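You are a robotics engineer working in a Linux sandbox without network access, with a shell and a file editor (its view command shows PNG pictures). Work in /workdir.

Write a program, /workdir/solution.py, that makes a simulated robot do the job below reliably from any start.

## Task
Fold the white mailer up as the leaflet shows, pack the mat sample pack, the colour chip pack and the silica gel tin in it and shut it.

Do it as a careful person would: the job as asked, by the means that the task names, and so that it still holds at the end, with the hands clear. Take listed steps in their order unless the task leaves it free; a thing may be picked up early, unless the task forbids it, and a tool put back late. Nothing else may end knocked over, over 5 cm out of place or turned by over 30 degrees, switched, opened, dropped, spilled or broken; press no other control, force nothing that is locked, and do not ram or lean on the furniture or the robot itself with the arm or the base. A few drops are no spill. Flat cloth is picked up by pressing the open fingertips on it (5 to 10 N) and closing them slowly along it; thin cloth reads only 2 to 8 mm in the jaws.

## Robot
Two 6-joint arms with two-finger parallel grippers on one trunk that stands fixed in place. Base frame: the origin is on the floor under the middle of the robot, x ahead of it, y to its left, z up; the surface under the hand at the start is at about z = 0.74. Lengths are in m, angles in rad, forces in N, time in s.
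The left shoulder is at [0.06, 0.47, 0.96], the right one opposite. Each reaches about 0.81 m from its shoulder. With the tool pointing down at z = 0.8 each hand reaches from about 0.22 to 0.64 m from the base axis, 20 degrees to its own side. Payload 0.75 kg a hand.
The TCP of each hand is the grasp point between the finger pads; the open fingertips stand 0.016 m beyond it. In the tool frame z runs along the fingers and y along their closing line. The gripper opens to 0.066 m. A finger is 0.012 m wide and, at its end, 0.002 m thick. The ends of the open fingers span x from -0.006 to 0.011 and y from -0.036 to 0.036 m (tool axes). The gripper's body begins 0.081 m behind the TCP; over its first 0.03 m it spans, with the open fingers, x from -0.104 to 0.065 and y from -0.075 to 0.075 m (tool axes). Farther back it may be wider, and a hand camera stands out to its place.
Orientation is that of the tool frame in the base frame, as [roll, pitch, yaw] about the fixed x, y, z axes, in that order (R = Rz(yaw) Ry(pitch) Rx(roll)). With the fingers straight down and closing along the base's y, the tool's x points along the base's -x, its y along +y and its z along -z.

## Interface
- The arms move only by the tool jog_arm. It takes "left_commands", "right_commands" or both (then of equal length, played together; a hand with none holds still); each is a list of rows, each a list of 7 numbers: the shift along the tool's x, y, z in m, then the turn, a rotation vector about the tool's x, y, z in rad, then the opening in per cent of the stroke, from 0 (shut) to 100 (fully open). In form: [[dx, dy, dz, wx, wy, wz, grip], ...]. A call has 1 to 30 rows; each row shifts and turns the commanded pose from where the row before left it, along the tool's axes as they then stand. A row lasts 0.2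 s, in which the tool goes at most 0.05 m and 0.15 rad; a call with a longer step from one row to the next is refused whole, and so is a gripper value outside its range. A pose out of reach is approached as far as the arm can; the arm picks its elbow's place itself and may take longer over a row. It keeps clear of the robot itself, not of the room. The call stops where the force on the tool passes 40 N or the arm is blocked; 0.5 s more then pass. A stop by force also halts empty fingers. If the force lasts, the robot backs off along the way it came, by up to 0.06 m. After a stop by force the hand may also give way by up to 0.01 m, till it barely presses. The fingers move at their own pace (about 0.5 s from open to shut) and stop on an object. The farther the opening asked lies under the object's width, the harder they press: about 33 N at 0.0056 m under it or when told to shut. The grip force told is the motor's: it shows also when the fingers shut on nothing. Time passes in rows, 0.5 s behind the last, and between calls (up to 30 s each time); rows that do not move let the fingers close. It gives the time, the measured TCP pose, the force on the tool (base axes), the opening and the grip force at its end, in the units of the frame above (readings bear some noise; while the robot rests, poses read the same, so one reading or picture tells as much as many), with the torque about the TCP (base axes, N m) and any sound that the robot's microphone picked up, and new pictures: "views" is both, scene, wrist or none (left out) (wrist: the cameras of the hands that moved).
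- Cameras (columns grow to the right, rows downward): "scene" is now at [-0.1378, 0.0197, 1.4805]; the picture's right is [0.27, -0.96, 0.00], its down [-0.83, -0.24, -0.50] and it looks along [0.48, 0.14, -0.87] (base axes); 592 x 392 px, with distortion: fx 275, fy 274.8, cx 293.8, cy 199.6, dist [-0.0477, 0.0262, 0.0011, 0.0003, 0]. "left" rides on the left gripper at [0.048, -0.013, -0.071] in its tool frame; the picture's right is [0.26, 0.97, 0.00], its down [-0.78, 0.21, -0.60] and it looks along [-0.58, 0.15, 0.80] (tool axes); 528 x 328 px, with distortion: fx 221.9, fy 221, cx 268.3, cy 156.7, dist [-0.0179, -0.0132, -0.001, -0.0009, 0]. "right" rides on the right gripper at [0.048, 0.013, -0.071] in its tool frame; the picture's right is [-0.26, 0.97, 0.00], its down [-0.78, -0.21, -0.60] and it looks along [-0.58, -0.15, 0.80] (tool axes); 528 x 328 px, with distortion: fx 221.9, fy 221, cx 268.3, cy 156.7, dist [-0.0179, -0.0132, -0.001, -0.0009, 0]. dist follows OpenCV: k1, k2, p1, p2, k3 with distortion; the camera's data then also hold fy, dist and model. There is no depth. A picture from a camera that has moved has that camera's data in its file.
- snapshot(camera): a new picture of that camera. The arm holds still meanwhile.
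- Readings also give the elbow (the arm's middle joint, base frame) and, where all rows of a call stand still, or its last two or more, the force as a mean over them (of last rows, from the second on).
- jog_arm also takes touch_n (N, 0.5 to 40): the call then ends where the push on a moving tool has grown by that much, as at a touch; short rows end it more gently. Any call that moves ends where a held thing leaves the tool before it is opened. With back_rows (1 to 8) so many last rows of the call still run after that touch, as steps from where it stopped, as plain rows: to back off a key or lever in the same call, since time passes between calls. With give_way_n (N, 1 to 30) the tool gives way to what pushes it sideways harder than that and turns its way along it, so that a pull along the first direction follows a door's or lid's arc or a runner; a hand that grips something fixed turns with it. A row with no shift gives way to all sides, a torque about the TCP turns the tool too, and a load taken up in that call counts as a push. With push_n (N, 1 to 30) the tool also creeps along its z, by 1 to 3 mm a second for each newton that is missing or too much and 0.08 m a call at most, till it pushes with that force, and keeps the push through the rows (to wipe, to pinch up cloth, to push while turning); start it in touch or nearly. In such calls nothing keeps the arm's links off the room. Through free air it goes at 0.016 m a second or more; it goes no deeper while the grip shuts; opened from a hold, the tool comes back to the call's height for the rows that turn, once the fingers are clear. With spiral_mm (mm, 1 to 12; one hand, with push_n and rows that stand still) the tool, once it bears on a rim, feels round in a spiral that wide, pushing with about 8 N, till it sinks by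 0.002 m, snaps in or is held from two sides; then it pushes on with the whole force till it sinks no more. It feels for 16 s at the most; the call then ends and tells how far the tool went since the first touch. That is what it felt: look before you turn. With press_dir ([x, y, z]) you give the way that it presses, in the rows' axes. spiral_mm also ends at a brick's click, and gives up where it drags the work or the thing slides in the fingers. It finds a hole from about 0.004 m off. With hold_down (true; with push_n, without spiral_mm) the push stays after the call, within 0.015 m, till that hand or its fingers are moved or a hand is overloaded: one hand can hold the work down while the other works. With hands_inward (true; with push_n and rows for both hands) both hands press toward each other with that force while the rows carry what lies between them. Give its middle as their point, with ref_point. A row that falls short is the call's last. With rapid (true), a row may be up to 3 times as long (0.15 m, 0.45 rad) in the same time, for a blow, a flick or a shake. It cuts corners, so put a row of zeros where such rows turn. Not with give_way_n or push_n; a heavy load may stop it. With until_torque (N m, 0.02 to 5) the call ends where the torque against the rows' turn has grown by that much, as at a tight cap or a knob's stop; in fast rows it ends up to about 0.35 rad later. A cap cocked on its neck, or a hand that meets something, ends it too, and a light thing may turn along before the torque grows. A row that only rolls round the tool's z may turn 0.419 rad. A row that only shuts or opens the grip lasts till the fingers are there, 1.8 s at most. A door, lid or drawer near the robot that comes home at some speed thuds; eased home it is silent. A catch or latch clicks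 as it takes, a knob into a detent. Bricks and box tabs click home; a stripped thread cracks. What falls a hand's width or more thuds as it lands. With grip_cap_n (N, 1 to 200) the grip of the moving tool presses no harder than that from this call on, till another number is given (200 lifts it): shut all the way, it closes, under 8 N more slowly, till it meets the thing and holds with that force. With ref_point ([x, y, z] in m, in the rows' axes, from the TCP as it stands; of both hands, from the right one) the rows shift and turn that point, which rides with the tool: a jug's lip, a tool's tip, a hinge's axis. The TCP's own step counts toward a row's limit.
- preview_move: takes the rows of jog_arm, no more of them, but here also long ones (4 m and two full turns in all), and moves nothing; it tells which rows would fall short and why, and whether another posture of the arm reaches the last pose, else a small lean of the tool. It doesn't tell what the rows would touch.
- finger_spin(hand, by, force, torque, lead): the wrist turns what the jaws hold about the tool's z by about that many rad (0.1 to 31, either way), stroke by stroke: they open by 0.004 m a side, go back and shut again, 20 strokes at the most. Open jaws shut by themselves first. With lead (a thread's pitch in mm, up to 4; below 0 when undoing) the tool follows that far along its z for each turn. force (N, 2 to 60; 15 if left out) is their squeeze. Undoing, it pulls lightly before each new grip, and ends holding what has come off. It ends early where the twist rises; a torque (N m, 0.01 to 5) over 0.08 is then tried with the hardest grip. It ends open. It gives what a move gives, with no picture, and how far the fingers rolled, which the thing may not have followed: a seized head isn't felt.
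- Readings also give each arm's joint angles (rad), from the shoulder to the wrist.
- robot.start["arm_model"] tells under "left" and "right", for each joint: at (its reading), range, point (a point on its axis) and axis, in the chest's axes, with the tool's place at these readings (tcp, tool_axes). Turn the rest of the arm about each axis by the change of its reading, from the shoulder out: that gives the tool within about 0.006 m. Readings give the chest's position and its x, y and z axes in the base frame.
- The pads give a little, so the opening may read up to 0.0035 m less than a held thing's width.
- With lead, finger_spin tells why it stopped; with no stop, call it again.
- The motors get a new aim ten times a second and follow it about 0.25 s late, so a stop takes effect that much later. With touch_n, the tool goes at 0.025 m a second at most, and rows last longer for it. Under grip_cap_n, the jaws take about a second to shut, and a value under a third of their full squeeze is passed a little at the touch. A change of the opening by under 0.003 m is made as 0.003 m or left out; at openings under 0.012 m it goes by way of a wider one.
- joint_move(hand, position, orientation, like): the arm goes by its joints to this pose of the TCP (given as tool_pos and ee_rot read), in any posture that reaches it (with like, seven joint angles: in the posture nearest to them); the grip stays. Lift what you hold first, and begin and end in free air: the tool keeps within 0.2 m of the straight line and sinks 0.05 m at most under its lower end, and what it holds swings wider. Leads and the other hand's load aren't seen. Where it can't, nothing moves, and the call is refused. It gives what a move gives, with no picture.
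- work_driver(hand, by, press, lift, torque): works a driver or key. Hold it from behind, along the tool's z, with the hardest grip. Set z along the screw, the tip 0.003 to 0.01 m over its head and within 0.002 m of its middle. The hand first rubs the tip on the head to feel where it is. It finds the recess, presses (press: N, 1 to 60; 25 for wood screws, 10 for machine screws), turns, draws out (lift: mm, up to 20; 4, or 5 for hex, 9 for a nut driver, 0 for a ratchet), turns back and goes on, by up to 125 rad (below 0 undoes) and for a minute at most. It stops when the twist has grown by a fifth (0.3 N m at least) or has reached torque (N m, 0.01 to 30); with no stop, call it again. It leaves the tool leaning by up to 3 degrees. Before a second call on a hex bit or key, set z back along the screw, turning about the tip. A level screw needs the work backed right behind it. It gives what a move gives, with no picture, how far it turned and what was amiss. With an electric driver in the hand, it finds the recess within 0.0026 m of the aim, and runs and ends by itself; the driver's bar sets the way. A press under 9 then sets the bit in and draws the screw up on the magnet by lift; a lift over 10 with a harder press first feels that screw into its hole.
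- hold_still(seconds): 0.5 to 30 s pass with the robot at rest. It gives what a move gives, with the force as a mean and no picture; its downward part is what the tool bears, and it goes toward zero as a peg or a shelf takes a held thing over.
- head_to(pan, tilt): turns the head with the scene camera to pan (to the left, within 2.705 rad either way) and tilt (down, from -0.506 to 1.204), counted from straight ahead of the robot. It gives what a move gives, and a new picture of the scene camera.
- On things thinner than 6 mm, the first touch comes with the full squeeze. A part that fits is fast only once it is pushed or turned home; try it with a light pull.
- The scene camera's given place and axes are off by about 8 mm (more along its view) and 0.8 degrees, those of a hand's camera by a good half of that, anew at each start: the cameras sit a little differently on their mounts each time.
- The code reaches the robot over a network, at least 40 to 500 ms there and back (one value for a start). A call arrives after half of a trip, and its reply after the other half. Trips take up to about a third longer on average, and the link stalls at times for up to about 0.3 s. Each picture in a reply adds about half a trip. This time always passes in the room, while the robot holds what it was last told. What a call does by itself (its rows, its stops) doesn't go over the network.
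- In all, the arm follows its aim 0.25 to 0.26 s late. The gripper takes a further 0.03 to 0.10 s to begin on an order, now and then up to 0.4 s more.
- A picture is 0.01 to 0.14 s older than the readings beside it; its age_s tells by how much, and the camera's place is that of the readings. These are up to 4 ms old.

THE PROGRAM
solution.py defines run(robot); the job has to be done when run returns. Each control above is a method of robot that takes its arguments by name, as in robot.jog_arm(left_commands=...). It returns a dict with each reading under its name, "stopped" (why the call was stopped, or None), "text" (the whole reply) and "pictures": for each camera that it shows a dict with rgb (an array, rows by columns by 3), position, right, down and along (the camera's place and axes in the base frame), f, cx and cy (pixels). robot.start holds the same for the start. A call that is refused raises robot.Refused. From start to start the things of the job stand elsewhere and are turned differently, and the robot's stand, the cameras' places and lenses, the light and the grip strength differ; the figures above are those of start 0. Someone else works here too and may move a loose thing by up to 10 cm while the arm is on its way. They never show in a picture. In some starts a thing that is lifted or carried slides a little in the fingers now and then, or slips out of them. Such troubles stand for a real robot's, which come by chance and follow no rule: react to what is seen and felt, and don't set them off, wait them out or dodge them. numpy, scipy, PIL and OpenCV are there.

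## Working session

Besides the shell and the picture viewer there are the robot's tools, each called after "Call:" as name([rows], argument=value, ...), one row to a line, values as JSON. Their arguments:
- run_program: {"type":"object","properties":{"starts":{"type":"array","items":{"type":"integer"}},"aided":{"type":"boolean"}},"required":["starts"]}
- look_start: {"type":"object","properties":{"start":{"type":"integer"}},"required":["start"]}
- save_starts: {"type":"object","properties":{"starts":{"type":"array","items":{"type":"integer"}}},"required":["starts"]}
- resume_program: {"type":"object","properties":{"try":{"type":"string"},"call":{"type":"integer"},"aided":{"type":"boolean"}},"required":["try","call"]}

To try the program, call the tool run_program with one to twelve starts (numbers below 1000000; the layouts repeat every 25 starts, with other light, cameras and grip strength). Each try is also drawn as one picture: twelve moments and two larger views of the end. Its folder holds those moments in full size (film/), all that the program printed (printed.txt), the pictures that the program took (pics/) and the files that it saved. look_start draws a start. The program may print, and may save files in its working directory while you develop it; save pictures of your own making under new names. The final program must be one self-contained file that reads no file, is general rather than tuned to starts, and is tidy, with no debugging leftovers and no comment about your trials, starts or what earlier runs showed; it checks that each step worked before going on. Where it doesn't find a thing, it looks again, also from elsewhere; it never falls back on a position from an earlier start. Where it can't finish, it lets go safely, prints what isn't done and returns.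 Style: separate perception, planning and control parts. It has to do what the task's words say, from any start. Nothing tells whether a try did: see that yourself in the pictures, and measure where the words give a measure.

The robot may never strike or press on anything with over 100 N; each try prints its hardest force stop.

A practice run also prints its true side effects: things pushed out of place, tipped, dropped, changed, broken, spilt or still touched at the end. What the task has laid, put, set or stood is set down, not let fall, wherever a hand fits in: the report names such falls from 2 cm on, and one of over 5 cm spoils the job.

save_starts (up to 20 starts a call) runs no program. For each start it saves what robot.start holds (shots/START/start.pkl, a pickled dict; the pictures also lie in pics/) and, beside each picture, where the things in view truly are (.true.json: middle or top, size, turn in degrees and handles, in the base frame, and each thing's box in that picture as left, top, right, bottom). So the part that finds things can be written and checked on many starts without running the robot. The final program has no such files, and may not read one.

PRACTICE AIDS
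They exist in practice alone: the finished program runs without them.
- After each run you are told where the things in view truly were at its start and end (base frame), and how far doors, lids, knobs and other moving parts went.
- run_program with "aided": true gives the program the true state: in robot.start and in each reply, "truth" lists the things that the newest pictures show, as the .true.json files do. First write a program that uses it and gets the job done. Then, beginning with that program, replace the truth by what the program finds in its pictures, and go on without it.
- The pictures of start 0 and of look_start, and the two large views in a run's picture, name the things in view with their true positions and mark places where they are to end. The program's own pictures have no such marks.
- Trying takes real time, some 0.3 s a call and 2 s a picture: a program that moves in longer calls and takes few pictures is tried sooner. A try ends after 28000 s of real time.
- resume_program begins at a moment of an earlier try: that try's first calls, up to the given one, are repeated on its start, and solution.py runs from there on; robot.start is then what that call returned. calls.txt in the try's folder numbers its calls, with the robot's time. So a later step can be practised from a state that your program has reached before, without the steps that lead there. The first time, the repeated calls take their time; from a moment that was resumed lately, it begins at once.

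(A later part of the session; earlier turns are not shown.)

```bash
cd /workdir; cat src/c_control.py src/d_planning.py
```

```text
# ======================================================================================
# Control
# ======================================================================================

GIVE = np.array([11, 2.6, 2.5, 12, 4, 30]) * 1e-3         # rad by which a joint yields to 1 N m
STICK = np.array([2.2, 3.2, 2.2, 2.4, 2.8, 2.2]) * 1e-3   # rad by which friction holds it back
GRIND = np.array([0, 1.25, 1.1, 0, 0, 0]) * 1e-3          # and how that grows per N m of load


def weight_torques(hand, q):
    _, tool, axes, points = linkage(hand, q)
    base, elbow, wrist = points[0], points[2], points[3]
    masses = np.array([0.79, 0.32, 0.41, 0.115, 0.65])
    centres = np.array([base + 0.72 * (elbow - base), elbow + 0.35 * (wrist - elbow),
                        elbow + 0.85 * (wrist - elbow), wrist + 0.047 * tool[:, 2],
                        wrist + 0.1 * tool[:, 2] - 0.015 * tool[:, 0]])
    moments = np.cross(centres[None] - points[:, None], -9.81 * UP) * masses[None, :, None]
    return np.sum(np.einsum('jmk,jk->jm', moments, axes) * np.triu(np.ones((6, 5)), -1), 1)


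class Goal:
    """Where the fingertips are to be, how far apart (None: as they are), and how they push."""

    def __init__(self, tip, axes, opening=None, push=(0.0, 0.0, 0.0)):
        self.tip, self.axes = np.array(tip, float), axes
        self.opening, self.push = opening, np.array(push, float)

    def but(self, shift=(0.0, 0.0, 0.0), **changes):
        values = dict(tip=self.tip + shift, axes=self.axes, opening=self.opening, push=self.push)
        return Goal(**(values | changes))


class Arm:
    """One arm's state, and the commands that make up for its sag, friction and offsets."""

    def __init__(self, hand, calibration):
        self.hand, self.calibration = hand, calibration
        self.goal = self.command = self.aim = None
        self.drag, self.effort, self.trim, self.bend = np.zeros(6), np.zeros(6), np.zeros(6), 1

    def read(self, reply):
        self.tcp = np.array(reply[self.hand + '_tool_pos'], float)
        self.tool = Rotation.from_euler('xyz', reply[self.hand + '_ee_rot']).as_matrix()
        self.opening, self.force = reply[self.hand + '_opening'], np.array(reply[self.hand + '_contact_force'])
        self.torque = np.array(reply[self.hand + '_torque'])
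        coarse = np.delete(reply[self.hand + '_joint angles'], 2)
        fine = inverse(self.hand, self.tcp, self.tool, np.copysign(1, coarse[4]))
        self.q = fine if fine is not None and np.abs(fine - coarse).max() < 0.012 else coarse

    @property
    def joints(self):
        return self.q + self.calibration.offsets[self.hand]

    @property
    def pose(self):
        """The fingertips' measured place and the tool's axes."""
        tcp, axes = forward(self.hand, self.joints)
        return tcp + axes @ TIP, axes

    def start_over(self):
        """After a stop the commanded pose is the measured one."""
        self.command, self.aim = (self.tcp, self.tool), self.joints
        self.goal = Goal(*self.pose, self.goal.opening)

    def seat(self, picture):
        """The camera's given pose in the tool frame."""
        place, axes = given_pose(picture)
        return self.tool.T @ (place - self.tcp), self.tool.T @ axes

    def solve(self, goal):
        q = posture(self.hand, goal.tip, goal.axes, self.bend)
        if q is None:
            raise Trouble(f'the {self.hand} hand does not reach {np.round(goal.tip, 3)}')
        return q

    def order(self, q, push):
        """The joint command that brings the arm from its last aim to rest at q, pushing so."""
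        tcp, tool, axes, points = linkage(self.hand, q)
        effort = np.cross(axes, tcp + tool @ TIP - points) @ push
        load = weight_torques(self.hand, q) - effort
        self.drag = np.clip(self.drag + (q - self.aim + GIVE * (effort - self.effort)) / 0.002, -1, 1)
        self.aim, self.effort = q, effort
        return (q - self.calibration.offsets[self.hand] + self.trim - GIVE * load
                + self.drag * (STICK + GRIND * np.abs(load)))

    def row_to(self, goal):
        """The jog row to a near goal. What exceeds a row's limits is left to the next one."""
        place, axes = forward(self.hand, self.order(self.solve(goal), goal.push))
        shift, twist = self.command[1].T @ (place - self.command[0]), turn_of(self.command[1].T @ axes)
        share = min(1.0, 0.049 / (np.linalg.norm(shift) + 1e-9), 0.148 / (np.linalg.norm(twist) + 1e-9))
        shift, twist = shift * share, twist * share
        self.command = self.command[0] + self.command[1] @ shift, self.command[1] @ turn(twist)
        self.goal = goal
        return [*map(float, shift), *map(float, twist), float(np.clip(100 * goal.opening / STROKE, 0, 100))]


def between(start, end, share):
    return Goal(start.tip + share * (end.tip - start.tip),
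                start.axes @ turn(share * turn_of(start.axes.T @ end.axes)),
                end.opening, start.push + share * (end.push - start.push))


class Refusal(Trouble):
    """The robot did not take a call, and nothing has moved."""


class Slip(Trouble):
    """What the jaws were closed on has given way or left them."""


class Hands:
    """Moves the two arms in true coordinates and takes the pictures."""

    def __init__(self, robot):
        self.robot, self.calibration = robot, Calibration()
        self.arms = {hand: Arm(hand, self.calibration) for hand in SIDE}
        self.clicks = 0
        self.take(robot.start)

    def take(self, reply):
        if 'left_tool_pos' in reply:
            for arm in self.arms.values():
                arm.read(reply)
        self.clicks += reply.get('text', '').count('click')
        return reply

    def call(self, control, **arguments):
        try:
            return self.take(getattr(self.robot, control)(**arguments))
        except self.robot.Refused as refusal:
            raise Refusal(f'{control} was refused: {refusal}') from None

    def jump(self, hand, goal, bend):
        """Go through free air by the joints. This also makes the commanded pose known."""
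        arm = self.arms[hand]
        arm.aim, arm.trim, arm.bend = arm.joints, np.zeros(6), bend
        q = arm.order(arm.solve(goal), goal.push)
        place, axes = forward(hand, q)
        reply = self.call('joint_move', hand=hand, position=place.tolist(), like=np.insert(q, 2, 0.0).tolist(),
                          orientation=Rotation.from_matrix(axes).as_euler('xyz').tolist())
        arm.command, arm.goal = (place, axes), goal.but(opening=arm.goal.opening if arm.goal else STROKE)
        self.check(reply, [hand])

    def check(self, reply, moved):
        if reply['stopped'] or 'approached as far' in reply['text']:
            for hand in SIDE:
                if hand in moved or hand + ' hand' in (reply['stopped'] or ''):
                    self.arms[hand].start_over()
            kind = Slip if 'left the tool' in (reply['stopped'] or '') else Trouble
            raise kind(f'a move ended early: {reply["stopped"] or "out of reach"}')

    def move(self, paths, pace=0.025, **options):
        """Follow lists of goals on straight lines, both hands in step; pace is in metres a row."""
        last = {hand: self.arms[hand].goal for hand in paths}
        steps = {hand: [] for hand in paths}
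        for index in range(max(map(len, paths.values()))):
            ends = {hand: path[min(index, len(path) - 1)] for hand, path in paths.items()}
            ends = {hand: end.but(opening=last[hand].opening) if end.opening is None else end
                    for hand, end in ends.items()}
            length = max(max(np.linalg.norm(end.tip - last[hand].tip) / pace,
                             np.linalg.norm(turn_of(last[hand].axes.T @ end.axes)) / min(0.11, 8 * pace),
                             np.linalg.norm(end.push - last[hand].push) / 4) for hand, end in ends.items())
            for hand, end in ends.items():
                steps[hand] += [between(last[hand], end, share) for share in spaced(0, 1, 1 / max(length, 1))]
            last = ends
        for hand, goals in steps.items():
            postures = [self.arms[hand].aim] + [self.arms[hand].solve(goal) for goal in goals]
            if np.abs(np.diff(postures, axis=0)).max() > 0.9:
                raise Trouble(f'the {hand} wrist would have to turn over')
        rows = {hand: [self.arms[hand].row_to(goal) for goal in goals] for hand, goals in steps.items()}
        for first in range(0, len(next(iter(rows.values()))), 30):
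            reply = self.call('jog_arm', **{hand + '_commands': rows[hand][first:first + 30] for hand in rows},
                              **options)
            self.check(reply, rows)

    def go(self, hand, *goals, **options):
        self.move({hand: list(goals)}, **options)

    def work(self, hand, *goals, **options):
        """Go to goals, also if the card gives way between the jaws."""
        for goal in goals:
            for _ in range(3):
                try:
                    self.go(hand, goal, goal, goal, **options)
                    break
                except Slip:
                    pass

    def settle(self, hand, within=1.0 * MM):
        """In free air, trim the joints' commands until the fingertips rest at their goal."""
        arm = self.arms[hand]
        for _ in range(3):
            if np.linalg.norm(arm.pose[0] - arm.goal.tip) < within:
                break
            arm.trim = arm.trim + 0.8 * np.clip(arm.aim - arm.joints, -0.015, 0.015)
            self.go(hand, arm.goal)

    def wait(self, seconds):
        self.call('hold_still', seconds=seconds)

    def picture(self, camera):
        return self.call('snapshot', camera=camera)['pictures'][camera]

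    def look(self, hand):
        arm, picture = self.arms[hand], self.picture(hand)
        return self.calibration.view(hand, picture, arm.q, arm.seat(picture))

    def look_from_head(self, pan, tilt):
        return View(self.call('head_to', pan=pan, tilt=tilt)['pictures']['scene'])


# ======================================================================================
# Planning
# ======================================================================================

def parked(hand):
    return Goal([0.27, 0.42 * SIDE[hand], 0.98], pointing(-25 * SIDE[hand], 85))


def choose_bend(hand, goals):
    """The wrist's bend with which a path can be followed, and the room that it leaves to the limits."""
    steps = goals[:1] + [between(a, b, share) for a, b in zip(goals, goals[1:]) for share in spaced(
        0, 1, 1 / max(1, np.linalg.norm(b.tip - a.tip) / 0.02, np.linalg.norm(turn_of(a.axes.T @ b.axes)) / 0.08))]
    best = (1, -1.0)
    for bend in (1, -1):
        qs = [posture(hand, step.tip, step.axes, bend) for step in steps]
        if all(q is not None for q in qs) and np.abs(np.diff(qs, axis=0)).max(initial=0) < 0.9:
            qs = np.array(qs)
            room = min(np.min(qs - Q_MIN), np.min(Q_MAX - qs), np.abs(qs[:, 4]).min())
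            best = max(best, (bend, room if bend > 0 else 0.15 * room), key=lambda option: option[1])
    return best


def hand_cloud(hand, tip, axes, opening):
    return tip + np.vstack([box_points(*box, 0.025) for box in hand_boxes(hand, opening)]) @ axes.T


class Travel:
    """Plans joint moves that keep a hand clear of some points, the table and the robot's deck."""

    MARGIN = 0.03
    DECK = (0.215, 0.835)         # the deck ends at this x, and this is its top

    def __init__(self, hand, opening, obstacles, load=0.0):
        self.hand, self.obstacles, self.boxes = hand, obstacles, hand_boxes(hand, opening)
        if load:
            self.boxes = np.vstack([self.boxes, [[(-load, -0.03, -0.012), (load, 0.03, 0.008)]]])
        self.corners = np.vstack([box_points(*box, 1.0) for box in self.boxes])

    def clearance(self, tip, axes):
        corners, points = tip + self.corners @ axes.T, (self.obstacles - tip) @ axes
        points = points[np.linalg.norm(points - [0, 0, -0.1], axis=1) < 0.19][:, None]
        apart = np.maximum(self.boxes[:, 0] - points, points - self.boxes[:, 1])
        apart = np.linalg.norm(np.maximum(apart, 0), axis=2) + np.minimum(apart.max(2), 0)
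        return min(apart.min(initial=1.0), corners[:, 2].min() - TABLE - 0.012,
                   np.maximum(corners[:, 0] - self.DECK[0], corners[:, 2] - self.DECK[1]).min())

    def risk(self, start, end):
        """The cost of one move between two postures: one, and more for coming close or swinging wide."""
        shares = np.r_[0, spaced(0, 1, 0.09 / max(np.abs(end - start)[:3].max() * 2, np.abs(end - start).max(), 0.3))]
        poses = [forward(self.hand, start + share * (end - start)) for share in shares]
        places = np.array([place for place, _ in poses])
        astray = np.linalg.norm(places - places[0] - shares[:, None] * (places[-1] - places[0]), axis=1).max()
        if astray > 0.17 or places[:, 2].min() < min(places[0, 2], places[-1, 2]) - 0.04:
            return 1e4
        gaps = np.array([self.clearance(place + axes @ TIP, axes) for place, axes in poses])
        wanted = np.clip(min(gaps[0], gaps[-1]) - 0.002, 0.015, self.MARGIN)
        return 1 + np.sum(np.maximum(wanted - gaps, 0) ** 2) / (5 * MM) ** 2

    def around(self, goal, bend):
        """Stations near a goal, farther from the work, each with its posture and the risk between the two."""
        side, home = SIDE[self.hand], posture(self.hand, goal.tip, goal.axes, bend)
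        stations = []
        for shift in ((0, 0, 0.07), (0, 0.08 * side, 0.05), (-0.02, 0.03 * side, 0.15), (-0.04, 0.14 * side, 0.14),
                      (-0.08, 0.08 * side, 0.22)):
            station = goal.but(shift)
            q = posture(self.hand, station.tip, station.axes, bend)
            if home is not None and q is not None:
                stations.append(([(station, bend)], q, self.risk(home, q)))
        return stations

    def plan(self, joints, goal, bend, detour=False):
        """Goals with their wrist bends that lead from a posture to a goal; with detour, by the parking place."""
        end, rest = posture(self.hand, goal.tip, goal.axes, bend), parked(self.hand)
        if end is None:
            raise Trouble(f'the {self.hand} hand does not reach {np.round(goal.tip, 3)}')
        if not detour and self.risk(joints, end) < 1.5:
            return [(goal, bend)]
        place, axes = forward(self.hand, joints)
        exits = [([], joints, 0.0)] + self.around(Goal(place + axes @ TIP, axes), np.copysign(1, joints[4]))
        entries = [([], end, 0.0)] + self.around(goal, bend)
        middle = posture(self.hand, rest.tip, rest.axes)
        out, into = (min([(risk + self.risk(q, middle), legs) for legs, q, risk in stations], key=lambda o: o[0])
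                     for stations in (exits, entries))
        best = (out[0] + into[0], out[1] + [(rest, 1)] + into[1])
        for (first, start, risk), (last, stop, more) in [(a, b) for a in exits for b in entries if not detour]:
            if risk + more + 1 < best[0]:
                best = min(best, (risk + more + self.risk(start, stop), first + last), key=lambda option: option[0])
        return best[1] + [(goal, bend)]


def viewpoint(hand, target, swing, elevation, roll, distance):
    """A goal from which the hand's camera looks at a target, or as near to it as is in reach."""
    side = SIDE[hand]
    axes = pointing(bearing(hand, target) + swing * side, elevation, roll * side)
    eye = target - distance * axes @ [-0.577, 0.153 * side, 0.802]
    tip = eye + axes @ (TIP - [0.048, -0.013 * side, -0.071])
    tip[2] = max(tip[2], TABLE + 0.09)
    for _ in range(20):
        q = posture(hand, tip, axes)
        if q is not None and q[2] > 0.45 and q[4] > 0.25:
            return Goal(tip, axes)
        tip[:2] += 0.015 * unit(shoulder(hand)[:2] - tip[:2])
    return None


def finger_ends(axes, opening, sides=(1, -1)):
    """Corners of the fingers' ends, from the point between them."""
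    return np.array([[x * MM, side * (opening / 2 + y * MM), 0.0]
                     for side in sides for x in (-5.5, 5.5) for y in (0, 2.6)]) @ axes.T


def finger_toward(axes, direction):
    """The side of the finger that lies farther in a direction."""
    return np.sign(axes[:, 1] @ direction)


def touching(point, normal, axes, opening=0.0, sides=(1, -1)):
    """A goal with the ends of these fingers on the surface through a point."""
    ends = finger_ends(axes, opening, sides)
    middle = ends.mean(0)
    return Goal(point - middle - normal * np.min((ends - middle) @ normal), axes, opening)


def pressing(point, axes, opening=0.0):
    """Goals that set the fingertips on a level surface."""
    return [touching(point + UP * height * MM, UP, axes, opening) for height in (30, 5, -1.5)]


# ------------------------------------------------------------------------- working a crease

MARK, HAND_AT = {1: '+', -1: '-'}, {1: 'right', -1: 'left'}
CREASE_STRENGTH = 1.15          # N m for each metre of crease while it gives
CREASE_LENGTH = {'front': 189, 'back': 189, 'lid': 175, 'tuck': 165, 'front ear': 57, 'back ear': 57,
                 'wing': 92, 'outer': 107, 'top': 99, 'inner': 99}


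def crease_torque(name):
    return CREASE_STRENGTH * CREASE_LENGTH[name.rstrip('+-')] * MM


def resting(fold):
    """The fold to which a crease springs back after it was held there."""
    return 0.595 * fold


def outer_normal(shape, name):
    return -shape.frame(name)[1][:, 2]


def push_on(shape, name, point, crease):
    """The force square on a panel's outer face that makes a crease give."""
    inward = -outer_normal(shape, name)
    panel = PANELS[crease]
    lever = np.cross(point - shape.at(panel.pivot, crease), inward) @ shape.frame(crease)[1] @ panel.axis
    return inward * crease_torque(crease) / max(lever, 0.025)


def on_face(shape, name, place, axes, opening=0.0, sides=(1, -1)):
    """A goal with fingertips behind a place on a panel's outer face, and the fingers just touching the panel."""
    normal = outer_normal(shape, name)
    goal = touching(shape.at([*place, 0], name), normal, axes, opening, sides)
    rim = (shape.at(np.c_[RIMS[name][0], np.zeros(len(RIMS[name][0]))], name) - goal.tip) @ axes / MM
    gap, half = 0.0, opening / 2 / MM
    for side in sides:
        faces = np.array([[0, 0, 1], [0, 0, -1], [-1, 0, 0.34], [1, 0, 0.21], [0, side, 0.41], [0, -side, -0.085]])
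        depths = [0, 97, 5.5, 5.5, half + 2.6, -half] - rim @ faces.T
        rates = faces @ (normal @ axes) + 1e-9
        leaving = np.min(np.where(rates < 0, -depths / rates, np.inf), 1)
        entering = np.max(np.where(rates > 0, -depths / rates, -np.inf), 1)
        gap = np.max(leaving[entering < leaving], initial=gap)
    return goal.but(normal * gap * MM)


def pinching(foot, outward, upright, tilt, span):
    """A goal with one fingertip at foot and the other that far outward, raised by tilt degrees."""
    axes = turn(np.cross(outward, UP) * np.radians(tilt)) @ upright
    return Goal(foot + axes[:, 1] * finger_toward(axes, outward) * span / 2, axes, span)


def blend(*keys, step=7.0):
    """Rows of numbers that lead through the key rows, their first number in small steps."""
    keys = np.array(keys, float)
    return np.vstack([keys[:1]] + [a + share * (b - a) for a, b in zip(keys, keys[1:])
                                   for share in spaced(0, 1, step / max(abs(b[0] - a[0]), 1e-6))[:, None]])


def sided(box, s, azimuth, elevation, roll, lean=0.0):
    """Tool axes for work on the + side, or their mirror image for the - side, leaning away from the lid."""
    return turn(box.axes[:, 0] * np.radians(lean)) @ box.tool(90 + s * (azimuth - 90), elevation, s * roll)


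class Stroke:
    """A fingertip's way while it bends a crease: goals with the folds that they are to bring about."""

    def __init__(self, hand, crease, away):
        self.hand, self.crease, self.away = hand, crease, away
        self.folds, self.goals = [], []

    def add(self, shape, name, goal, crease=None, squeeze=0.0):
        """Append a goal; its push grows over the first degrees to what makes the crease give."""
        self.folds.append(shape.folds[self.crease])
        share = min(1.0, (self.folds[-1] - self.folds[0]) / 25)
        along = shape.frame(name)[1] @ PANELS[name].outward
        self.goals.append(goal.but(push=0.85 * share * push_on(shape, name, goal.tip, crease or self.crease)
                                   - squeeze * along))

    def way_in(self):
        first = self.goals[0].but(push=np.zeros(3))
        return [first.but(self.away + UP * 0.07), first.but(self.away + UP * 0.015), first.but(self.away), first]

    def way_back(self):
        """Back along the way until the flap has sprung back."""
        rest = resting(self.folds[-1])
        return [goal.but(push=goal.push * np.clip((fold - rest) / (self.folds[-1] - rest), 0, 1))
                for fold, goal in zip(self.folds[::-1], self.goals[::-1]) if fold > rest - 22][1::2]


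def stretch(keys, start, end, step=7.0):
    """Rows for folds from start to end, the other numbers read off between the key rows."""
    keys, folds = np.array(keys, float), np.r_[start, spaced(start, end, step)]
    return np.column_stack([folds] + [np.interp(folds, keys[:, 0], column) for column in keys.T[1:]])


def flap_stroke(box, s, crease, name, keys, start, end, away, squeeze=0.0):
    """Bend a crease by the outer face of a panel, with the finger that lies on that side.

    Each key row gives a fold, the place on the panel, the tool's azimuth, elevation and roll, and the opening.
    """
    stroke = Stroke(HAND_AT[s], crease, box.axes @ np.multiply(away, [s, 1, 1]) * MM)
    for fold, x, y, azimuth, elevation, roll, opening in stretch(keys, start, end):
        shape, axes = box.folded({crease: fold}), sided(box, s, azimuth, elevation, roll)
        side = finger_toward(axes, outer_normal(shape, name))
        goal = on_face(shape, name, (s * x, y), axes, opening * MM, [side] if opening else (1, -1))
        stroke.add(shape, name, goal, crease, squeeze * np.clip((55 - fold) / 20, 0, 1))
    return stroke


def front_stroke(box, start, end, x=40):
    keys = ((10, x, -108, 92, 68, -90, 66), (30, x, -102, 95, 66, -90, 66), (60, x, -100, 100, 64, -90, 45),
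            (95, x, -100, 105, 62, -90, 38))
    return flap_stroke(box, 1, 'front', 'front', keys, start, end, (0, -18, 0), 5.0)


def back_stroke(box, start, end):
    """Raise the back wall by the lid, with the fingers astride its wing."""
    keys = ((9, 72, 178, 165, 30, 70, 66), (20, 72, 178, 170, 24, 60, 66), (35, 72, 178, 180, 18, 58, 66),
            (50, 72, 178, 188, 16, 45, 66), (75, 68, 180, 200, 26, 20, 66), (100, 60, 182, 205, 34, 5, 66),
            (149, 60, 182, 205, 36, 0, 66))
    return flap_stroke(box, 1, 'back', 'lid', keys, start, end, (85, 0, 0))


def ear_stroke(box, wall, s):
    name = wall + ' ear' + MARK[s]
    keys = {'front': ((0, 130, -76, 168, 46, 0, 0), (140, 130, -76, 166, 45, 0, 0)),
            'back': ((0, 132, 74, 182, 41, -125, 0), (60, 130, 76, 168, 45, -100, 0), (140, 130, 76, 166, 39, -100, 0))}
    return flap_stroke(box, s, name, name, keys[wall], box.folds[name] - 10, 142, (30, 5 * np.sign(keys[wall][0][2]), 0))


def side_names(s):
    return [name + MARK[s] for name in ('outer', 'top', 'inner')]


def raising_stroke(box, s):
    """Scoop a side wall up with the outer finger."""
    outer, top, inner = side_names(s)
    stroke, bent = Stroke(HAND_AT[s], outer, box.axes @ [0.02 * s, 0, 0]), box.folds[inner]
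    for _, *folds, depth, elevation, roll, lean, opening in blend(
            (0, 0, 0, bent, 0.4 * bent, 67, -70, 2, 60), (25, 12, 6, max(bent, 27), 14, 66, -72, 6, 60),
            (100, 90, 8, 29, 22, 65, -78, 10, 50)):
        shape, axes = box.folded(dict(zip((outer, top, inner), folds))), sided(box, s, 180, elevation, roll, lean)
        goal = on_face(shape, inner, ((224.7 - depth) * s, 0), axes, opening * MM,
                       [finger_toward(axes, s * box.axes[:, 0])])
        stroke.add(shape, inner, goal, outer, 3.5 * np.clip(2 - folds[0] / 15, 0, 1))
    return stroke


def rolling_stroke(box, s):
    """Push a raised side wall over and down with the inner finger, while the outer one backs it.

    The finger starts close to the narrow top panel, so that its crease gives before the inner wall's.
    """
    names, outward = side_names(s), s * box.axes[:, 0]
    rest = [box.folds[name] for name in names]
    stroke = Stroke(HAND_AT[s], names[0], 0.02 * outer_normal(box, names[2]))
    for _, *folds, reach, elevation, roll, slack, force, backing in blend(
            (0, *rest, 12, 62, -52, 25, 0, 0), (40, 89, rest[1] + 3, rest[2] + 4, 9, 62, -70, 15, 2, 0),
            (65, 91, max(rest[1], 25), 32, 8, 64, -76, 10, 11, 0), (125, 90, 88, 40, 11, 68, -84, 8, 8, 0),
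            (150, 90, 90, 58, 28, 79, -90, 5, 4, 0), (170, 90, 86, 75, 42, 91, -90, 4, 3, 0)):
        shape, axes = box.folded(dict(zip(names, folds))), sided(box, s, 180, elevation, roll, 12)
        side = finger_toward(axes, -outward)
        pusher = on_face(shape, names[2], ((166.2 + reach) * s, 0), axes, 0.0, [side]).tip
        across, normal = -side * axes[:, 1], outer_normal(shape, names[0])
        room = (shape.at([130 * s, 0, 0], names[0]) - pusher) @ normal + slack * MM
        opening = np.clip(room / max(across @ normal, 0.1), 0.013, STROKE)
        stroke.add(shape, names[2], Goal(pusher + across * opening / 2, axes, opening), names[2])
        stroke.goals[-1].push = -force * outer_normal(shape, names[2]) - backing * outward
    return stroke


def holding(shape, name, place, heading, flip, opening=0.0, tilt=0.0):
    """A goal with the fingertips on both faces of a panel, pointing along it; heading is counted from its X."""
    frame = shape.frame(name)[1] @ rot_z(np.radians(heading)) @ rot_y(np.radians(tilt))
    axes = np.column_stack([flip * frame[:, 1], flip * frame[:, 2], frame[:, 0]])
    return Goal(shape.at([*place, CARD / 2], name), axes, opening)


def on_wing(shape, s, opening=0.0, slant=15, flip=1):
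    return holding(shape, 'wing' + MARK[s], (116 * s, 180), -90 - slant * s, flip * s, opening, -3)


def on_tuck(shape, s, opening=0.0):
    return holding(shape, 'tuck', (62 * s, 240), 90 + 90 * s, s, opening)


# ----------------------------------------------------------------------- carrying a pack

def gripping(pack, half_turns, lean):
    """A goal with the open fingertips beside a pack's long sides, leaning along its length."""
    axes = pointing(np.degrees(pack.yaw) + 180 * half_turns, 90 - lean)
    return Goal(pack.origin + UP * (4 + 5 * np.sin(np.radians(abs(lean)))) * MM, axes, STROKE)


def plan_carry(hand, pack, target, leans=(0, 10, -10, 20, -20, 30, -30, 40, -40)):
    """Grips on a pack where it lies and where it is to lie: the most upright ones that leave the arm room."""
    best = (0.0, None)
    for lean in leans:
        rooms = [max((choose_bend(hand, [grip.but(UP * 0.09), grip])[1], half_turns)
                     for half_turns in (0, 1) for grip in [gripping(place, half_turns, lean)])
                 for place in (pack, target)]
        merit = min(rooms[0][0], rooms[1][0], 0.35) * (1 - abs(lean) / 100)
        if merit > best[0]:
            best = (merit, (lean, rooms[0][1], rooms[1][1]))
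    return best[1]


# ------------------------------------------------------------------ sliding the flat blank

BENCH = (0.415, 0.0, -np.pi / 2)          # where the mailer is worked on: lid away from the robot
BALANCE = np.array([0.0, 70.0, 0.0])     # the blank is turned about this place


def slid(blank, target, share):
    """The blank that share of the way to a target pose."""
    yaw = blank.yaw + share * wrap(target.yaw - blank.yaw)
    middle = (1 - share) * blank.at(BALANCE) + share * target.at(BALANCE)
    return blank.placed(*(middle - rot_z(yaw) @ BALANCE * MM)[:2], yaw)


def plan_slide(blank, target):
    """A place on the blank for each hand's fingertips, and the blank's poses as far as they take it."""
    tools = {hand: pointing(-85 * SIDE[hand], 66) for hand in SIDE}
    poses = [slid(blank, target, share) for share in np.linspace(0, 1, 13)]
    best = (0, 0.0, None)
    for middle in (10, 45):
        for angle in np.radians(np.arange(0, 360, 10)):
            arm = 98 * np.array([np.cos(angle), np.sin(angle), 0])
            places = {hand: [0, middle, CARD] + SIDE[hand] * arm for hand in SIDE}
            count, squareness = 0, np.inf
            for pose in poses:
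                tips = {hand: pose.at(places[hand]) for hand in SIDE}
                apart = tips['left'][1] - tips['right'][1]
                if apart < 0.15 or any(tip[0] < 0.275 or posture(hand, tip, tools[hand]) is None
                                       for hand, tip in tips.items()):
                    break
                count, squareness = count + 1, min(squareness, apart)
            best = max(best, (count, squareness - middle * 1e-4, places), key=lambda option: option[:2])
    if best[0] < 2:
        raise Trouble('the blank lies out of reach')
    return best[2], tools, poses[:best[0]]
```

```bash
cd /workdir; cat src/e_job.py dev.py exp.py; cat dr.sh mk.sh lg.sh
```

```text
# ======================================================================================
# The job
# ======================================================================================

class Job:
    def __init__(self, robot):
        self.hands = Hands(robot)
        self.arms = self.hands.arms
        self.box = None

    # ------------------------------------------------------------------------ getting ready

    def travel(self, hand, goal, *onward, load=0.0):
        """Bring a hand through free air to a goal, in a posture that suits the goals after it."""
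        arm, other = self.arms[hand], self.arms[OTHER[hand]]
        obstacles = [hand_cloud(other.hand, *other.pose, other.opening)] + ([self.box.cloud()] if self.box else [])
        travel, bend = Travel(hand, arm.opening, np.vstack(obstacles), load), choose_bend(hand, [goal, *onward])[0]
        for detour in (False, True):
            try:
                for station, station_bend in travel.plan(arm.joints, goal, bend, detour):
                    self.hands.jump(hand, station, station_bend)
                return
            except Refusal:
                if detour:
                    raise

    def park(self):
        for hand in SIDE:
            self.travel(hand, parked(hand))

    def find_flat_blank(self):
        for pan, tilt in ((0.0, 0.98), (0.35, 0.9), (-0.35, 0.9), (0.0, 0.7)):
            view = self.hands.look_from_head(pan, tilt)
            blank, score = find_blank(view)
            if score > 0.6:
                self.box = Fit([view], blank, doubt=(10 * MM, 0.06), widths=(4, 3, 2.5)).mailer
                return
        raise Trouble('the flat mailer is not to be seen')

    def calibrate(self):
        """Learn the arms' errors from pictures of the flat blank in various postures."""
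        outlooks = ((0, 88, 0, 0.27), (-25, 62, 90, 0.24), (20, 60, 140, 0.25), (25, 62, -90, 0.24),
                    (-20, 60, -140, 0.25), (-35, 72, 0, 0.26), (0, 75, 60, 0.26), (0, 75, -60, 0.26))
        for hand, arm in self.arms.items():
            used = 0
            for outlook in outlooks:
                goal = viewpoint(hand, self.box.at([0, 50, 0]), *outlook)
                if goal is None or used == 6:
                    continue
                self.travel(hand, goal)
                picture = self.hands.picture(hand)
                blank = self.hands.calibration.add(hand, picture, arm.q, arm.seat(picture), arm.opening, self.box)
                if blank is not None:
                    self.box, used = blank, used + 1
            self.travel(hand, parked(hand))
            if used < 3:
                raise Trouble(f'the {hand} camera does not make out the blank')

    def locate_blank(self):
        """Find the flat blank again through both hands' cameras."""
        views = []
        for hand in SIDE:
            goal = viewpoint(hand, self.box.at([0, 30, 0]), -15, 85, 0, 0.3)
            self.travel(hand, goal.but(opening=STROKE))
            views.append(self.hands.look(hand))
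        self.box = Fit(views, self.box, doubt=(15 * MM, 0.1), widths=(20, 12, 8, 5, 3, 2.5)).mailer

    def sight(self, hand):
        """Correct the mailer's pose by a look from where a hand is."""
        view = self.hands.look(hand)
        keep(self, view)
        loose = [name for name, fold in self.box.folds.items() if fold > 5]
        fit = Fit([view], self.box, loose, doubt=(8 * MM, 0.05), widths=(20, 12, 8, 5, 3, 2.5), fold_doubt=4.0)
        self.box = fit.mailer
        sighted(self, fit)

    def slide_blank(self, target):
        """Press on the blank with both hands and take it toward a target pose."""
        places, tools, poses = plan_slide(self.box, target)
        paths = {hand: pressing(self.box.at(places[hand]), tools[hand]) for hand in SIDE}
        for hand, path in paths.items():
            self.travel(hand, path[0].but(UP * 0.03), *path)
        self.hands.move(paths, pace=0.012)
        self.bear_down(17.0, *SIDE)
        pressed = {hand: self.arms[hand].goal for hand in SIDE}
        held = {hand: self.box.local(self.arms[hand].pose[0]) for hand in SIDE}
        self.hands.move({hand: [pressed[hand].but(pose.at(held[hand]) - self.box.at(held[hand])) for pose in poses]
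                         for hand in SIDE}, pace=0.012)
        for _ in range(3):
            lags = {hand: (poses[-1].at(held[hand]) - self.arms[hand].pose[0]) * [1, 1, 0] for hand in SIDE}
            if max(map(np.linalg.norm, lags.values())) < 2.5 * MM:
                break
            self.hands.move({hand: [self.arms[hand].goal.but(np.clip(lags[hand], -0.012, 0.012))] for hand in SIDE},
                            pace=0.004)
        self.release(*SIDE)
        self.box = poses[-1]

    def release(self, *hands):
        """Ease off where the fingertips are, then lift them."""
        paths = {}
        for hand in hands:
            eased = self.arms[hand].goal.but(tip=self.arms[hand].pose[0], push=np.zeros(3))
            paths[hand] = [eased, eased.but(UP * 0.006), eased.but(UP * 0.06)]
        self.hands.move(paths, pace=0.015)

    def bear_down(self, force, *hands):
        """Press with about that force from where the fingertips come to rest."""
        for share in (0.5, 1.0):
            self.hands.move({hand: [self.arms[hand].goal.but(tip=self.arms[hand].pose[0], push=-UP * force * share)]
                             for hand in hands})

    def hold(self, hand, place, axes, force=20.0, opening=0.0):
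        path = pressing(self.box.at([*place, CARD]), axes, opening)
        above = path[0].but(UP * 0.06)
        self.travel(hand, above, *path)
        self.hands.go(hand, above, above, path[0], pace=0.015)
        self.hands.go(hand, *path, pace=0.01)
        self.bear_down(force, hand)

    def pinch_up(self, hand, name, place, azimuth, tilt, squeeze):
        """Start a fold: one finger bears on the card, the other grips the flap's edge and tilts it up.

        The jaws are kept from closing so far that the first finger could wedge itself into the crease.
        """
        arm, panel = self.arms[hand], PANELS[name]
        edge = np.max(panel.outline @ panel.outward[:2])
        span, narrow = (edge - panel.outward[:2] @ place) * MM, (edge - panel.outward @ panel.pivot - 0.9) * MM
        for look in (True, False):
            foot, upright = self.box.at([*place, CARD]), self.box.tool(azimuth, 90)
            outward = self.box.axes @ panel.outward
            landing = pinching(foot + UP * 2.7 * MM, outward, upright, -5.0, STROKE)
            if look:
                self.travel(hand, landing.but(UP * 0.06), landing, pinching(foot, outward, upright, tilt, span))
                self.hands.go(hand, landing.but(UP * 0.06))
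                self.sight(hand)
        self.hands.go(hand, landing.but(UP * 0.03), landing.but(UP * 0.005), pace=0.008)
        self.hands.settle(hand)
        self.hands.go(hand, landing.but(-UP * 1.5 * MM), pace=0.004)
        self.bear_down(31.0, hand)
        pressed = arm.goal
        for slant in np.arange(-4.4, 1.5, 0.5):
            rocked = pressed.but(-UP * np.radians(slant + 5) * STROKE / 2,
                                 axes=pinching(foot, outward, upright, slant, STROKE).axes)
            self.hands.go(hand, rocked)
            if arm.torque @ np.cross(outward, UP) < -0.35:
                break
        foot = foot + arm.pose[0] - pinching(foot, outward, upright, slant, STROKE).tip
        push = pressed.push - 2.5 * outward
        shut = pinching(foot, outward, upright, slant, span).but(opening=narrow, push=push)
        self.hands.go(hand, shut, shut, shut, grip_cap_n=squeeze)
        gripped = arm.opening
        e0 = err(self, hand)
        foot = foot + arm.pose[0] - pinching(foot, outward, upright, slant, gripped).tip
        if narrow + 0.5 * MM < gripped < STROKE - 0.6 * MM:
            try:
                self.hands.go(hand, *[pinching(foot, outward, upright, angle, gripped).but(opening=narrow, push=push)
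                                      for angle in spaced(slant, tilt, 3)], pace=0.008)
                self.hands.wait(15)
            except Trouble:
                pass
        log('  pinch', name, round(slant, 1), round(gripped * 1000, 1), e0, round(arm.opening * 1000, 1), self.hands.robot.last[hand+'_grasp_force'], err(self, hand))
        widening = arm.goal.axes[:, 1] * finger_toward(arm.goal.axes, outward) * (STROKE - arm.opening) / 2
        opened = arm.goal.but(tip=arm.pose[0] + widening, push=-UP * 3, opening=STROKE)
        self.hands.go(hand, opened, grip_cap_n=200)
        clear = opened.but(-0.012 * opened.axes[:, 2], push=np.zeros(3))
        self.hands.go(hand, clear, clear.but(UP * 0.06), pace=0.012)
        self.box = self.box.folded({name: 0.47 * tilt})

    def reach(self, stroke):
        way_in = stroke.way_in()
        self.travel(stroke.hand, *way_in, *stroke.goals)
        self.hands.go(stroke.hand, *way_in[:-1], pace=0.01)
        self.hands.settle(stroke.hand, 1.5 * MM)
        self.hands.go(stroke.hand, way_in[-1], pace=0.008)

    def overbend(self, stroke, seconds, leave):
        """Bend a crease well past its place and hold it there, so that it stays near its place."""
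        self.hands.go(stroke.hand, *stroke.goals, pace=0.008)
        self.hands.wait(seconds)
        see(self, stroke.hand, 'held ' + stroke.crease)
        back = stroke.way_back()
        self.hands.go(stroke.hand, *back, *[back[-1].but(self.box.axes @ shift * MM) for shift in leave], pace=0.015)
        self.box = self.box.folded({stroke.crease: resting(min(stroke.folds[-1], 143))})

    def lock_side(self, s):
        """Squeeze a rolled side wall flat, then draw it down until its tabs click into their slots."""
        hand, clicks = HAND_AT[s], self.hands.clicks
        flat = Goal(self.box.at([94 * s, 0, 23]), sided(self.box, s, 180, 93, -90, 12), 0.0)
        self.hands.work(hand, flat.but(-0.003 * s * self.box.axes[:, 0], opening=0.027), flat, grip_cap_n=33)
        seew(self, hand, f'flat {self.arms[hand].opening * 1000:.1f}')
        flat = flat.but(tip=self.arms[hand].pose[0])
        self.hands.work(hand, flat, grip_cap_n=15)
        for force in (26, 30, 34, 38):
            self.hands.work(hand, flat.but(push=-UP * force))
            seew(self, hand, f'f{force} {self.arms[hand].opening * 1000:.1f}')
            if self.hands.clicks >= clicks + 2:
                break
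        eased = flat.but(tip=self.arms[hand].pose[0])
        self.hands.work(hand, eased, eased.but(opening=0.03), grip_cap_n=200)
        self.hands.go(hand, eased.but(-0.07 * eased.axes[:, 2], opening=0.03), pace=0.012)
        return self.hands.clicks - clicks

    def press_ridge(self, s):
        hand = HAND_AT[s]
        path = pressing(self.box.at([94 * s, 0, 65]), sided(self.box, s, 180, 85, -90, 12))
        self.hands.go(hand, path[0], path[0], path[0], path[1], pace=0.01)
        self.hands.settle(hand)
        self.hands.go(hand, path[2], pace=0.005)
        self.bear_down(30.0, hand)
        self.release(hand)

    def carry(self, hand, pack, target):
        plan = plan_carry(hand, pack, target)
        if plan is None:
            raise Trouble(f'the {pack.name} is out of reach')
        grip, lay = gripping(pack, plan[1], plan[0]), gripping(target, plan[2], plan[0])
        self.travel(hand, grip.but(UP * 0.09), grip)
        self.hands.go(hand, grip.but(UP * 0.03), pace=0.015)
        self.hands.settle(hand)
        self.hands.go(hand, grip, pace=0.008)
        self.hands.go(hand, grip.but(opening=0), grip_cap_n=20)
        log('  grip', plan, self.arms[hand].opening, err(self, hand))
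        self.hands.go(hand, grip.but(UP * 0.07, opening=0), pace=0.015)
        self.travel(hand, lay.but(UP * 0.07), lay)
        self.hands.go(hand, lay.but(UP * 0.02, opening=0), lay.but(opening=0), pace=0.01)
        self.hands.go(hand, lay, grip_cap_n=200)
        self.hands.go(hand, lay.but(UP * 0.09), pace=0.015)

    def draw_near(self, hand, pack):
        """Press on a pack that lies too far out, and slide it toward the shoulder."""
        path = pressing(pack.origin + UP * pack.size[2], pointing(bearing(hand, pack.origin) - 35 * SIDE[hand], 55))
        way = 0.1 * unit((shoulder(hand) - pack.origin) * [1, 1, 0])
        self.travel(hand, path[0].but(UP * 0.04), *path, path[-1].but(way))
        self.hands.go(hand, *path, pace=0.01)
        self.bear_down(12.0, hand)
        self.hands.go(hand, self.arms[hand].goal.but(way), pace=0.01)
        self.release(hand)


# ---------------------------------------------------------------- development harness
import pickle, os, time, traceback
np.set_printoptions(precision=1, suppress=True, linewidth=220)
_f = open('log.txt', 'w')
def log(*a): print(*a, file=_f, flush=True)
TN={'front wall':'front','back wall':'back','lid':'lid','tuck flap':'tuck'}
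for _w,_m in (('left','-'),('right','+')):
    for _a,_b in (('outer wall','outer'),('wall top','top'),('inner wall','inner'),('front ear','front ear'),('back ear','back ear'),('lid wing','wing')): TN[f'{_w} {_a}']=_b+_m
def true_folds(r): return {TN[t['name'][13:]]:t['now'] for t in r.get('truth') or [] if t['name'][13:] in TN and 'now' in t}
def tru(r,only=None):
    o=[f"box {np.array(t['centre'])*1000} {t['yaw']:.0f} t{t['tilt']}" for t in r.get('truth') or [] if t['name']=='white mailer']
    return ' '.join(o+sorted(f"{k.replace(' ear','E')}={v:.0f}" for k,v in true_folds(r).items() if abs(v)>0.7 and (only is None or any(k.startswith(x) for x in only))))
class Proxy:
    def __init__(s,robot,n=0): s.robot=robot; s.n=n; s.start=robot.start; s.Refused=robot.Refused; s.last=robot.start; s.pic=None
    def __getattr__(s,name):
        def f(**k):
            r=getattr(s.robot,name)(**k); s.n+=1; s.last=r
            if r.get('pictures'): s.pic=r
            ex=[l[:200] for l in r['text'].split('\n') if l and not l.startswith(('clock','left_','right_','chest','head','left joints','right joints','stops so'))]
            if ex and name!='snapshot': log('   !',s.n,*ex)
            return r
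        return f
def keep(J,view,tag=''):
    """store a view with the truth for offline work"""
    pickle.dump(dict(picture=view.picture,place=view.place,axes=view.axes,doubt=view.doubt,truth=J.hands.robot.last.get('truth'),box=(J.box.x,J.box.y,J.box.yaw,J.box.folds) if J.box else None,
        arms={h:(a.pose,a.opening) for h,a in J.arms.items()}),open(f'view{J.hands.robot.n:03d}{tag}.pkl','wb'))
def err(J,h):
    a=J.arms[h]; p,R=a.pose; return f"{h[0]} e{J.box.axes.T@(p-a.goal.tip)*1000} F{J.box.axes.T@a.force}"
def flat(o):
    if isinstance(o,dict): return {k:flat(v) for k,v in o.items()}
    if type(o) in (list,tuple): return type(o)(flat(v) for v in o)
    if type(o).__name__ in ('Goal','Mailer','Pack'): return ('OBJ',type(o).__name__,flat(o.__dict__))
    return o
def unflat(o):
    if isinstance(o,dict): return {k:unflat(v) for k,v in o.items()}
    if type(o) is tuple and len(o)==3 and isinstance(o[0],str) and o[0]=='OBJ':
        x=object.__new__(globals()[o[1]]); x.__dict__.update(unflat(o[2])); return x
    if type(o) in (list,tuple): return type(o)(unflat(v) for v in o)
    return o
def mark(J,name):
    n=J.hands.robot.n
    pickle.dump(flat(dict(n=n,job={k:v for k,v in J.__dict__.items() if k not in('hands','arms')},cal=J.hands.calibration.__dict__,arms={h:{k:v for k,v in a.__dict__.items() if k!='calibration'} for h,a in J.arms.items()})),open(f'mark_{name}.pkl','wb'))
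    log('== mark',name,n)
def run(robot):
    t0=time.time(); P=Proxy(robot); J=Job(P)
    if RESUME:
        s=unflat(pickle.load(open('/workdir/runs/'+RESUME,'rb'))); P.n=s['n']; J.__dict__.update(s['job']); J.hands.calibration.__dict__.update(s['cal'])
        for h,a in J.arms.items(): a.__dict__.update(s['arms'][h])
    try: exp(J)
    except Exception: log(traceback.format_exc()[-900:])
    log('calls',P.n,'time',round(time.time()-t0))
RESUME=None
def true_box(J):
    r=J.hands.robot.last
    if globals().get('DRY'): return J.box
    t=[t for t in r['truth'] if t['name']=='white mailer'][0]
    J.box=J.box.folded(true_folds(r)).placed(t['centre'][0]-0.0005,t['centre'][1]-0.003,np.radians(t['yaw'])); return J.box
def sighted(J,fit):
    r=J.hands.robot.last; t=[t for t in r.get('truth') or [] if t['name']=='white mailer']
    if t:
        t=t[0]; F=true_folds(r); b=fit.mailer
        log(f"   sight {fit.agreeing}/{fit.expected} d({(b.x-t['centre'][0])*1000:.1f},{(b.y-t['centre'][1])*1000:.1f},{np.degrees(wrap(b.yaw-np.radians(t['yaw']))):.1f})",*[f"{k.replace(' ear','E')}:{b.folds[k]:.0f}/{v:.0f}" for k,v in F.items() if abs(b.folds[k]-v)>3])
def see(J,h,tag,only=None): J.hands.picture('scene'); log(tag,err(J,h),tru(J.hands.robot.last,only))
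def look_true(J): J.hands.picture('scene'); return true_box(J)
def views(J,tag):
    if globals().get('DRY'): return
    for h in SIDE:
        g=viewpoint(h,J.box.at([-25*SIDE[h],20,30]),-15,80,0,0.29); J.travel(h,g); J.hands.go(h,g.but(opening=STROKE)); keep(J,J.hands.look(h),tag+h); true_box(J); J.travel(h,parked(h))
    keep(J,View(J.hands.picture('scene')),tag+'scene'); log(tag,tru(J.hands.robot.last)); true_box(J)
_add=Stroke.add
def _add2(s,shape,*a,**k):
    _add(s,shape,*a,**k); m=s.crease[-1]
    if s.crease.startswith('outer'): s.__dict__.setdefault('plan',[]).append([shape.folds[n+m] for n in ('outer','top','inner')])
Stroke.add=_add2
RESUME='065_start7/mark_side-.pkl'
def chk(J):
    if globals().get('DRY'): return
    t=[t for t in J.hands.robot.last['truth'] if t['name']=='white mailer'][0]; assert np.hypot(t['centre'][0]-J.box.x,t['centre'][1]-J.box.y)<0.02,'moved'
def true_pack(J,name):
    if globals().get('DRY'): return Pack(name,0.55,-0.254,2.06)
    J.hands.picture('scene'); T={t['name']:t for t in J.hands.robot.last['truth']}; t=T[name]; b=T['white mailer']['centre']; log(t['centre'],t['yaw'])
    return Pack(name,t['centre'][0]+J.box.x-b[0],t['centre'][1]+J.box.y-b[1],np.radians(t['yaw']))
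def clear(J):
    J.draw_near('right',true_pack(J,'mat sample pack')); J.travel('right',parked('right')); p=true_pack(J,'mat sample pack'); J.carry('right',p,Pack(p.name,0.42,-0.43,0)); true_pack(J,p.name); mark(J,'clear')
def prop(J):
    H=J.hands; B=J.box
    J.hold('left',(-45,-100),B.tool(0,62,-90),8); see(J,'left','rocked')
    S=back_stroke(B,9,74); J.reach(S); see(J,'right','under'); chk(J)
    J.release('left'); see(J,'right','propped')
    J.hold('left',(-30,-15),B.tool(30,70,90)); see(J,'right','holding')
    J.overbend(S,10,[(90,5,0),(90,5,60)]); J.release('left'); see(J,'right','back'); true_box(J); chk(J); J.sight('left'); true_box(J); mark(J,'prop')
def front(J):
    H=J.hands; B=J.box
    J.hold('left',(-50,30),B.tool(-8,62,105),26)
    S=front_stroke(J.box,J.box.folds['front'],149); J.reach(S); J.overbend(S,20,[(0,-5,60)]); see(J,'right','front'); log(err(J,'left')); J.release('left'); true_box(J); chk(J); J.sight('right'); B=true_box(J); mark(J,'front')
def back(J):
    H=J.hands; B=look_true(J)
    J.travel('right',parked('right'))
    J.hold('left',(-145,-25),B.tool(15,52,-45),31)
    S=back_stroke(J.box,J.box.folds['back']-4,153); J.reach(S); see(J,'right','under'); J.overbend(S,20,[(90,10,0),(90,10,50)]); J.release('left'); see(J,'right','back'); true_box(J); views(J,'back'); mark(J,'back')
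def ears(J,s):
    H=J.hands; B=J.box; h=HAND_AT[s]
    J.travel(h,parked(h)); J.hold(OTHER[h],(-45*s,0),sided(B,s,30,80,90))
    for wall in ('front','back'):
        S=ear_stroke(J.box,wall,s); J.reach(S); J.overbend(S,15,[(50*s,0,30),(60*s,0,80)]); see(J,h,wall+' ear'); chk(J); true_box(J)
    J.release(OTHER[h]); H.go(OTHER[h],J.arms[OTHER[h]].goal.but(UP*0.04)); views(J,'ears'+MARK[s]); mark(J,'ears'+MARK[s])
def nudge(J):
    H=J.hands; B=J.box
    J.hold('left',(-92,3),sided(B,-1,180,93,-90,13),22,STROKE)
    for S,leave in ((front_stroke(B,B.folds['front']-6,93,68),[(0,-15,0),(0,-15,60)]),(back_stroke(B,B.folds['back']-6,90),[(0,25,0),(90,25,0),(90,25,50)])):
        J.reach(S); g=[x.but(push=0.4*x.push) for x in S.goals]; H.go('right',*g,pace=0.008); H.wait(3); see(J,'right','nudged'); H.go('right',*[g[-1].but(B.axes@v*MM,push=np.zeros(3)) for v in leave],pace=0.01); see(J,'right','left')
    true_box(J); mark(J,'nudged')
def seew(J,h,tag,only=None):
    if globals().get('DRY'): return
    J.hands.picture(h); log(tag,err(J,h),tru(J.hands.robot.last,only))
def side(J,s):
    H=J.hands; B=J.box; h=HAND_AT[s]; only=tuple(side_names(s))+('front','back')
    S=raising_stroke(B,s); J.reach(S); J.overbend(S,10,[(25*s,0,5),(40*s,0,40)]); seew(J,h,'raised',only); J.box=J.box.folded({'top'+MARK[s]:4,'inner'+MARK[s]:20}); B=true_box(J)
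    S=rolling_stroke(B,s); J.reach(S); H.go(h,*S.goals,pace=0.006); seew(J,h,'rolled',only); J.box=B.folded(dict.fromkeys(side_names(s),90.)); mark(J,'rolled'+MARK[s])
    log('clicks',J.lock_side(s)); seew(J,h,'locked',only); true_box(J); J.press_ridge(s); seew(J,h,'pressed',only); true_box(J); J.release(OTHER[h]); H.go(OTHER[h],J.arms[OTHER[h]].goal.but(UP*0.04)); views(J,'side'+MARK[s]); mark(J,'side'+MARK[s])
def ridge(J,h,f=20):
    s=int(-SIDE[h]); path=pressing(J.box.at([95*s,-5,65]),sided(J.box,s,165,60,-90)); J.travel(h,path[0].but(UP*0.04),*path); J.hands.go(h,path[0].but(UP*0.03),path[0].but(UP*0.03),path[0]); J.hands.settle(h); J.hands.go(h,*path,pace=0.008); J.bear_down(f,h)
def swing(J,h,lid,tuck,opening=0.0):
    s=int(-SIDE[h]); B=J.box; a=np.array([B.folds['lid'],B.folds['tuck']]); b=np.array([lid,tuck])
    gs=[on_tuck(B.folded(dict(zip(('lid','tuck'),a+t*(b-a)))),s,opening) for t in spaced(0,1,6/max(np.abs(b-a).max(),1))]
    try: J.hands.go(h,*gs,pace=0.012)
    except Slip: log('slip'); J.hands.go(h,gs[-1],pace=0.012)
    J.box=B.folded({'lid':lid,'tuck':tuck})
def exp(J):
    H=J.hands; B=J.box=J.box.folded({'lid':8,'tuck':0}); h='right'; only=('lid','tuck','back')
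    ridge(J,'left')
    g=on_tuck(B,1,STROKE); out=g.but(B.axes[:,0]*0.06); J.travel(h,out,g,on_tuck(B.folded({'lid':-20}),1),on_tuck(B.folded({'lid':-52}),1),g,on_tuck(B.folded({'lid':50}),1)); H.go(h,out,out,g,pace=0.01); see(J,h,'at',only)
    for lid,back in ((-30,-10),(-52,-30),(10,-15),(50,25),(0,15)):
        H.work(h,on_tuck(J.box,1)); swing(J,h,lid,0); H.wait(15); see(J,h,f'held {lid}',only); swing(J,h,back,0); H.work(h,on_tuck(J.box,1,STROKE)); H.wait(2); see(J,h,f'free {back}',only); true_box(J); H.go(h,on_tuck(J.box,1,STROKE)); H.wait(2); see(J,h,f'   free',only); true_box(J)
        if lid==-52: mark(J,'lidback')
cd /workdir; sh mk.sh exp.py; python dry.py | grep -v 'pinch_up.*tip/\|bear_down\|release' | grep -v 'ear.:-*[01]@[0-9]*$'
cd /workdir; cat src/[a-e]_*.py dev.py "$@" > solution.py; python -m pyflakes solution.py 2>/dev/null | grep -v 'imported but\|redefinition' ; python -c "import ast;ast.parse(open('solution.py').read())"
cd /workdir; d=$(ls -d runs/* | tail -1); echo $d; ln -sfn $d last; cat $d/log.txt
```

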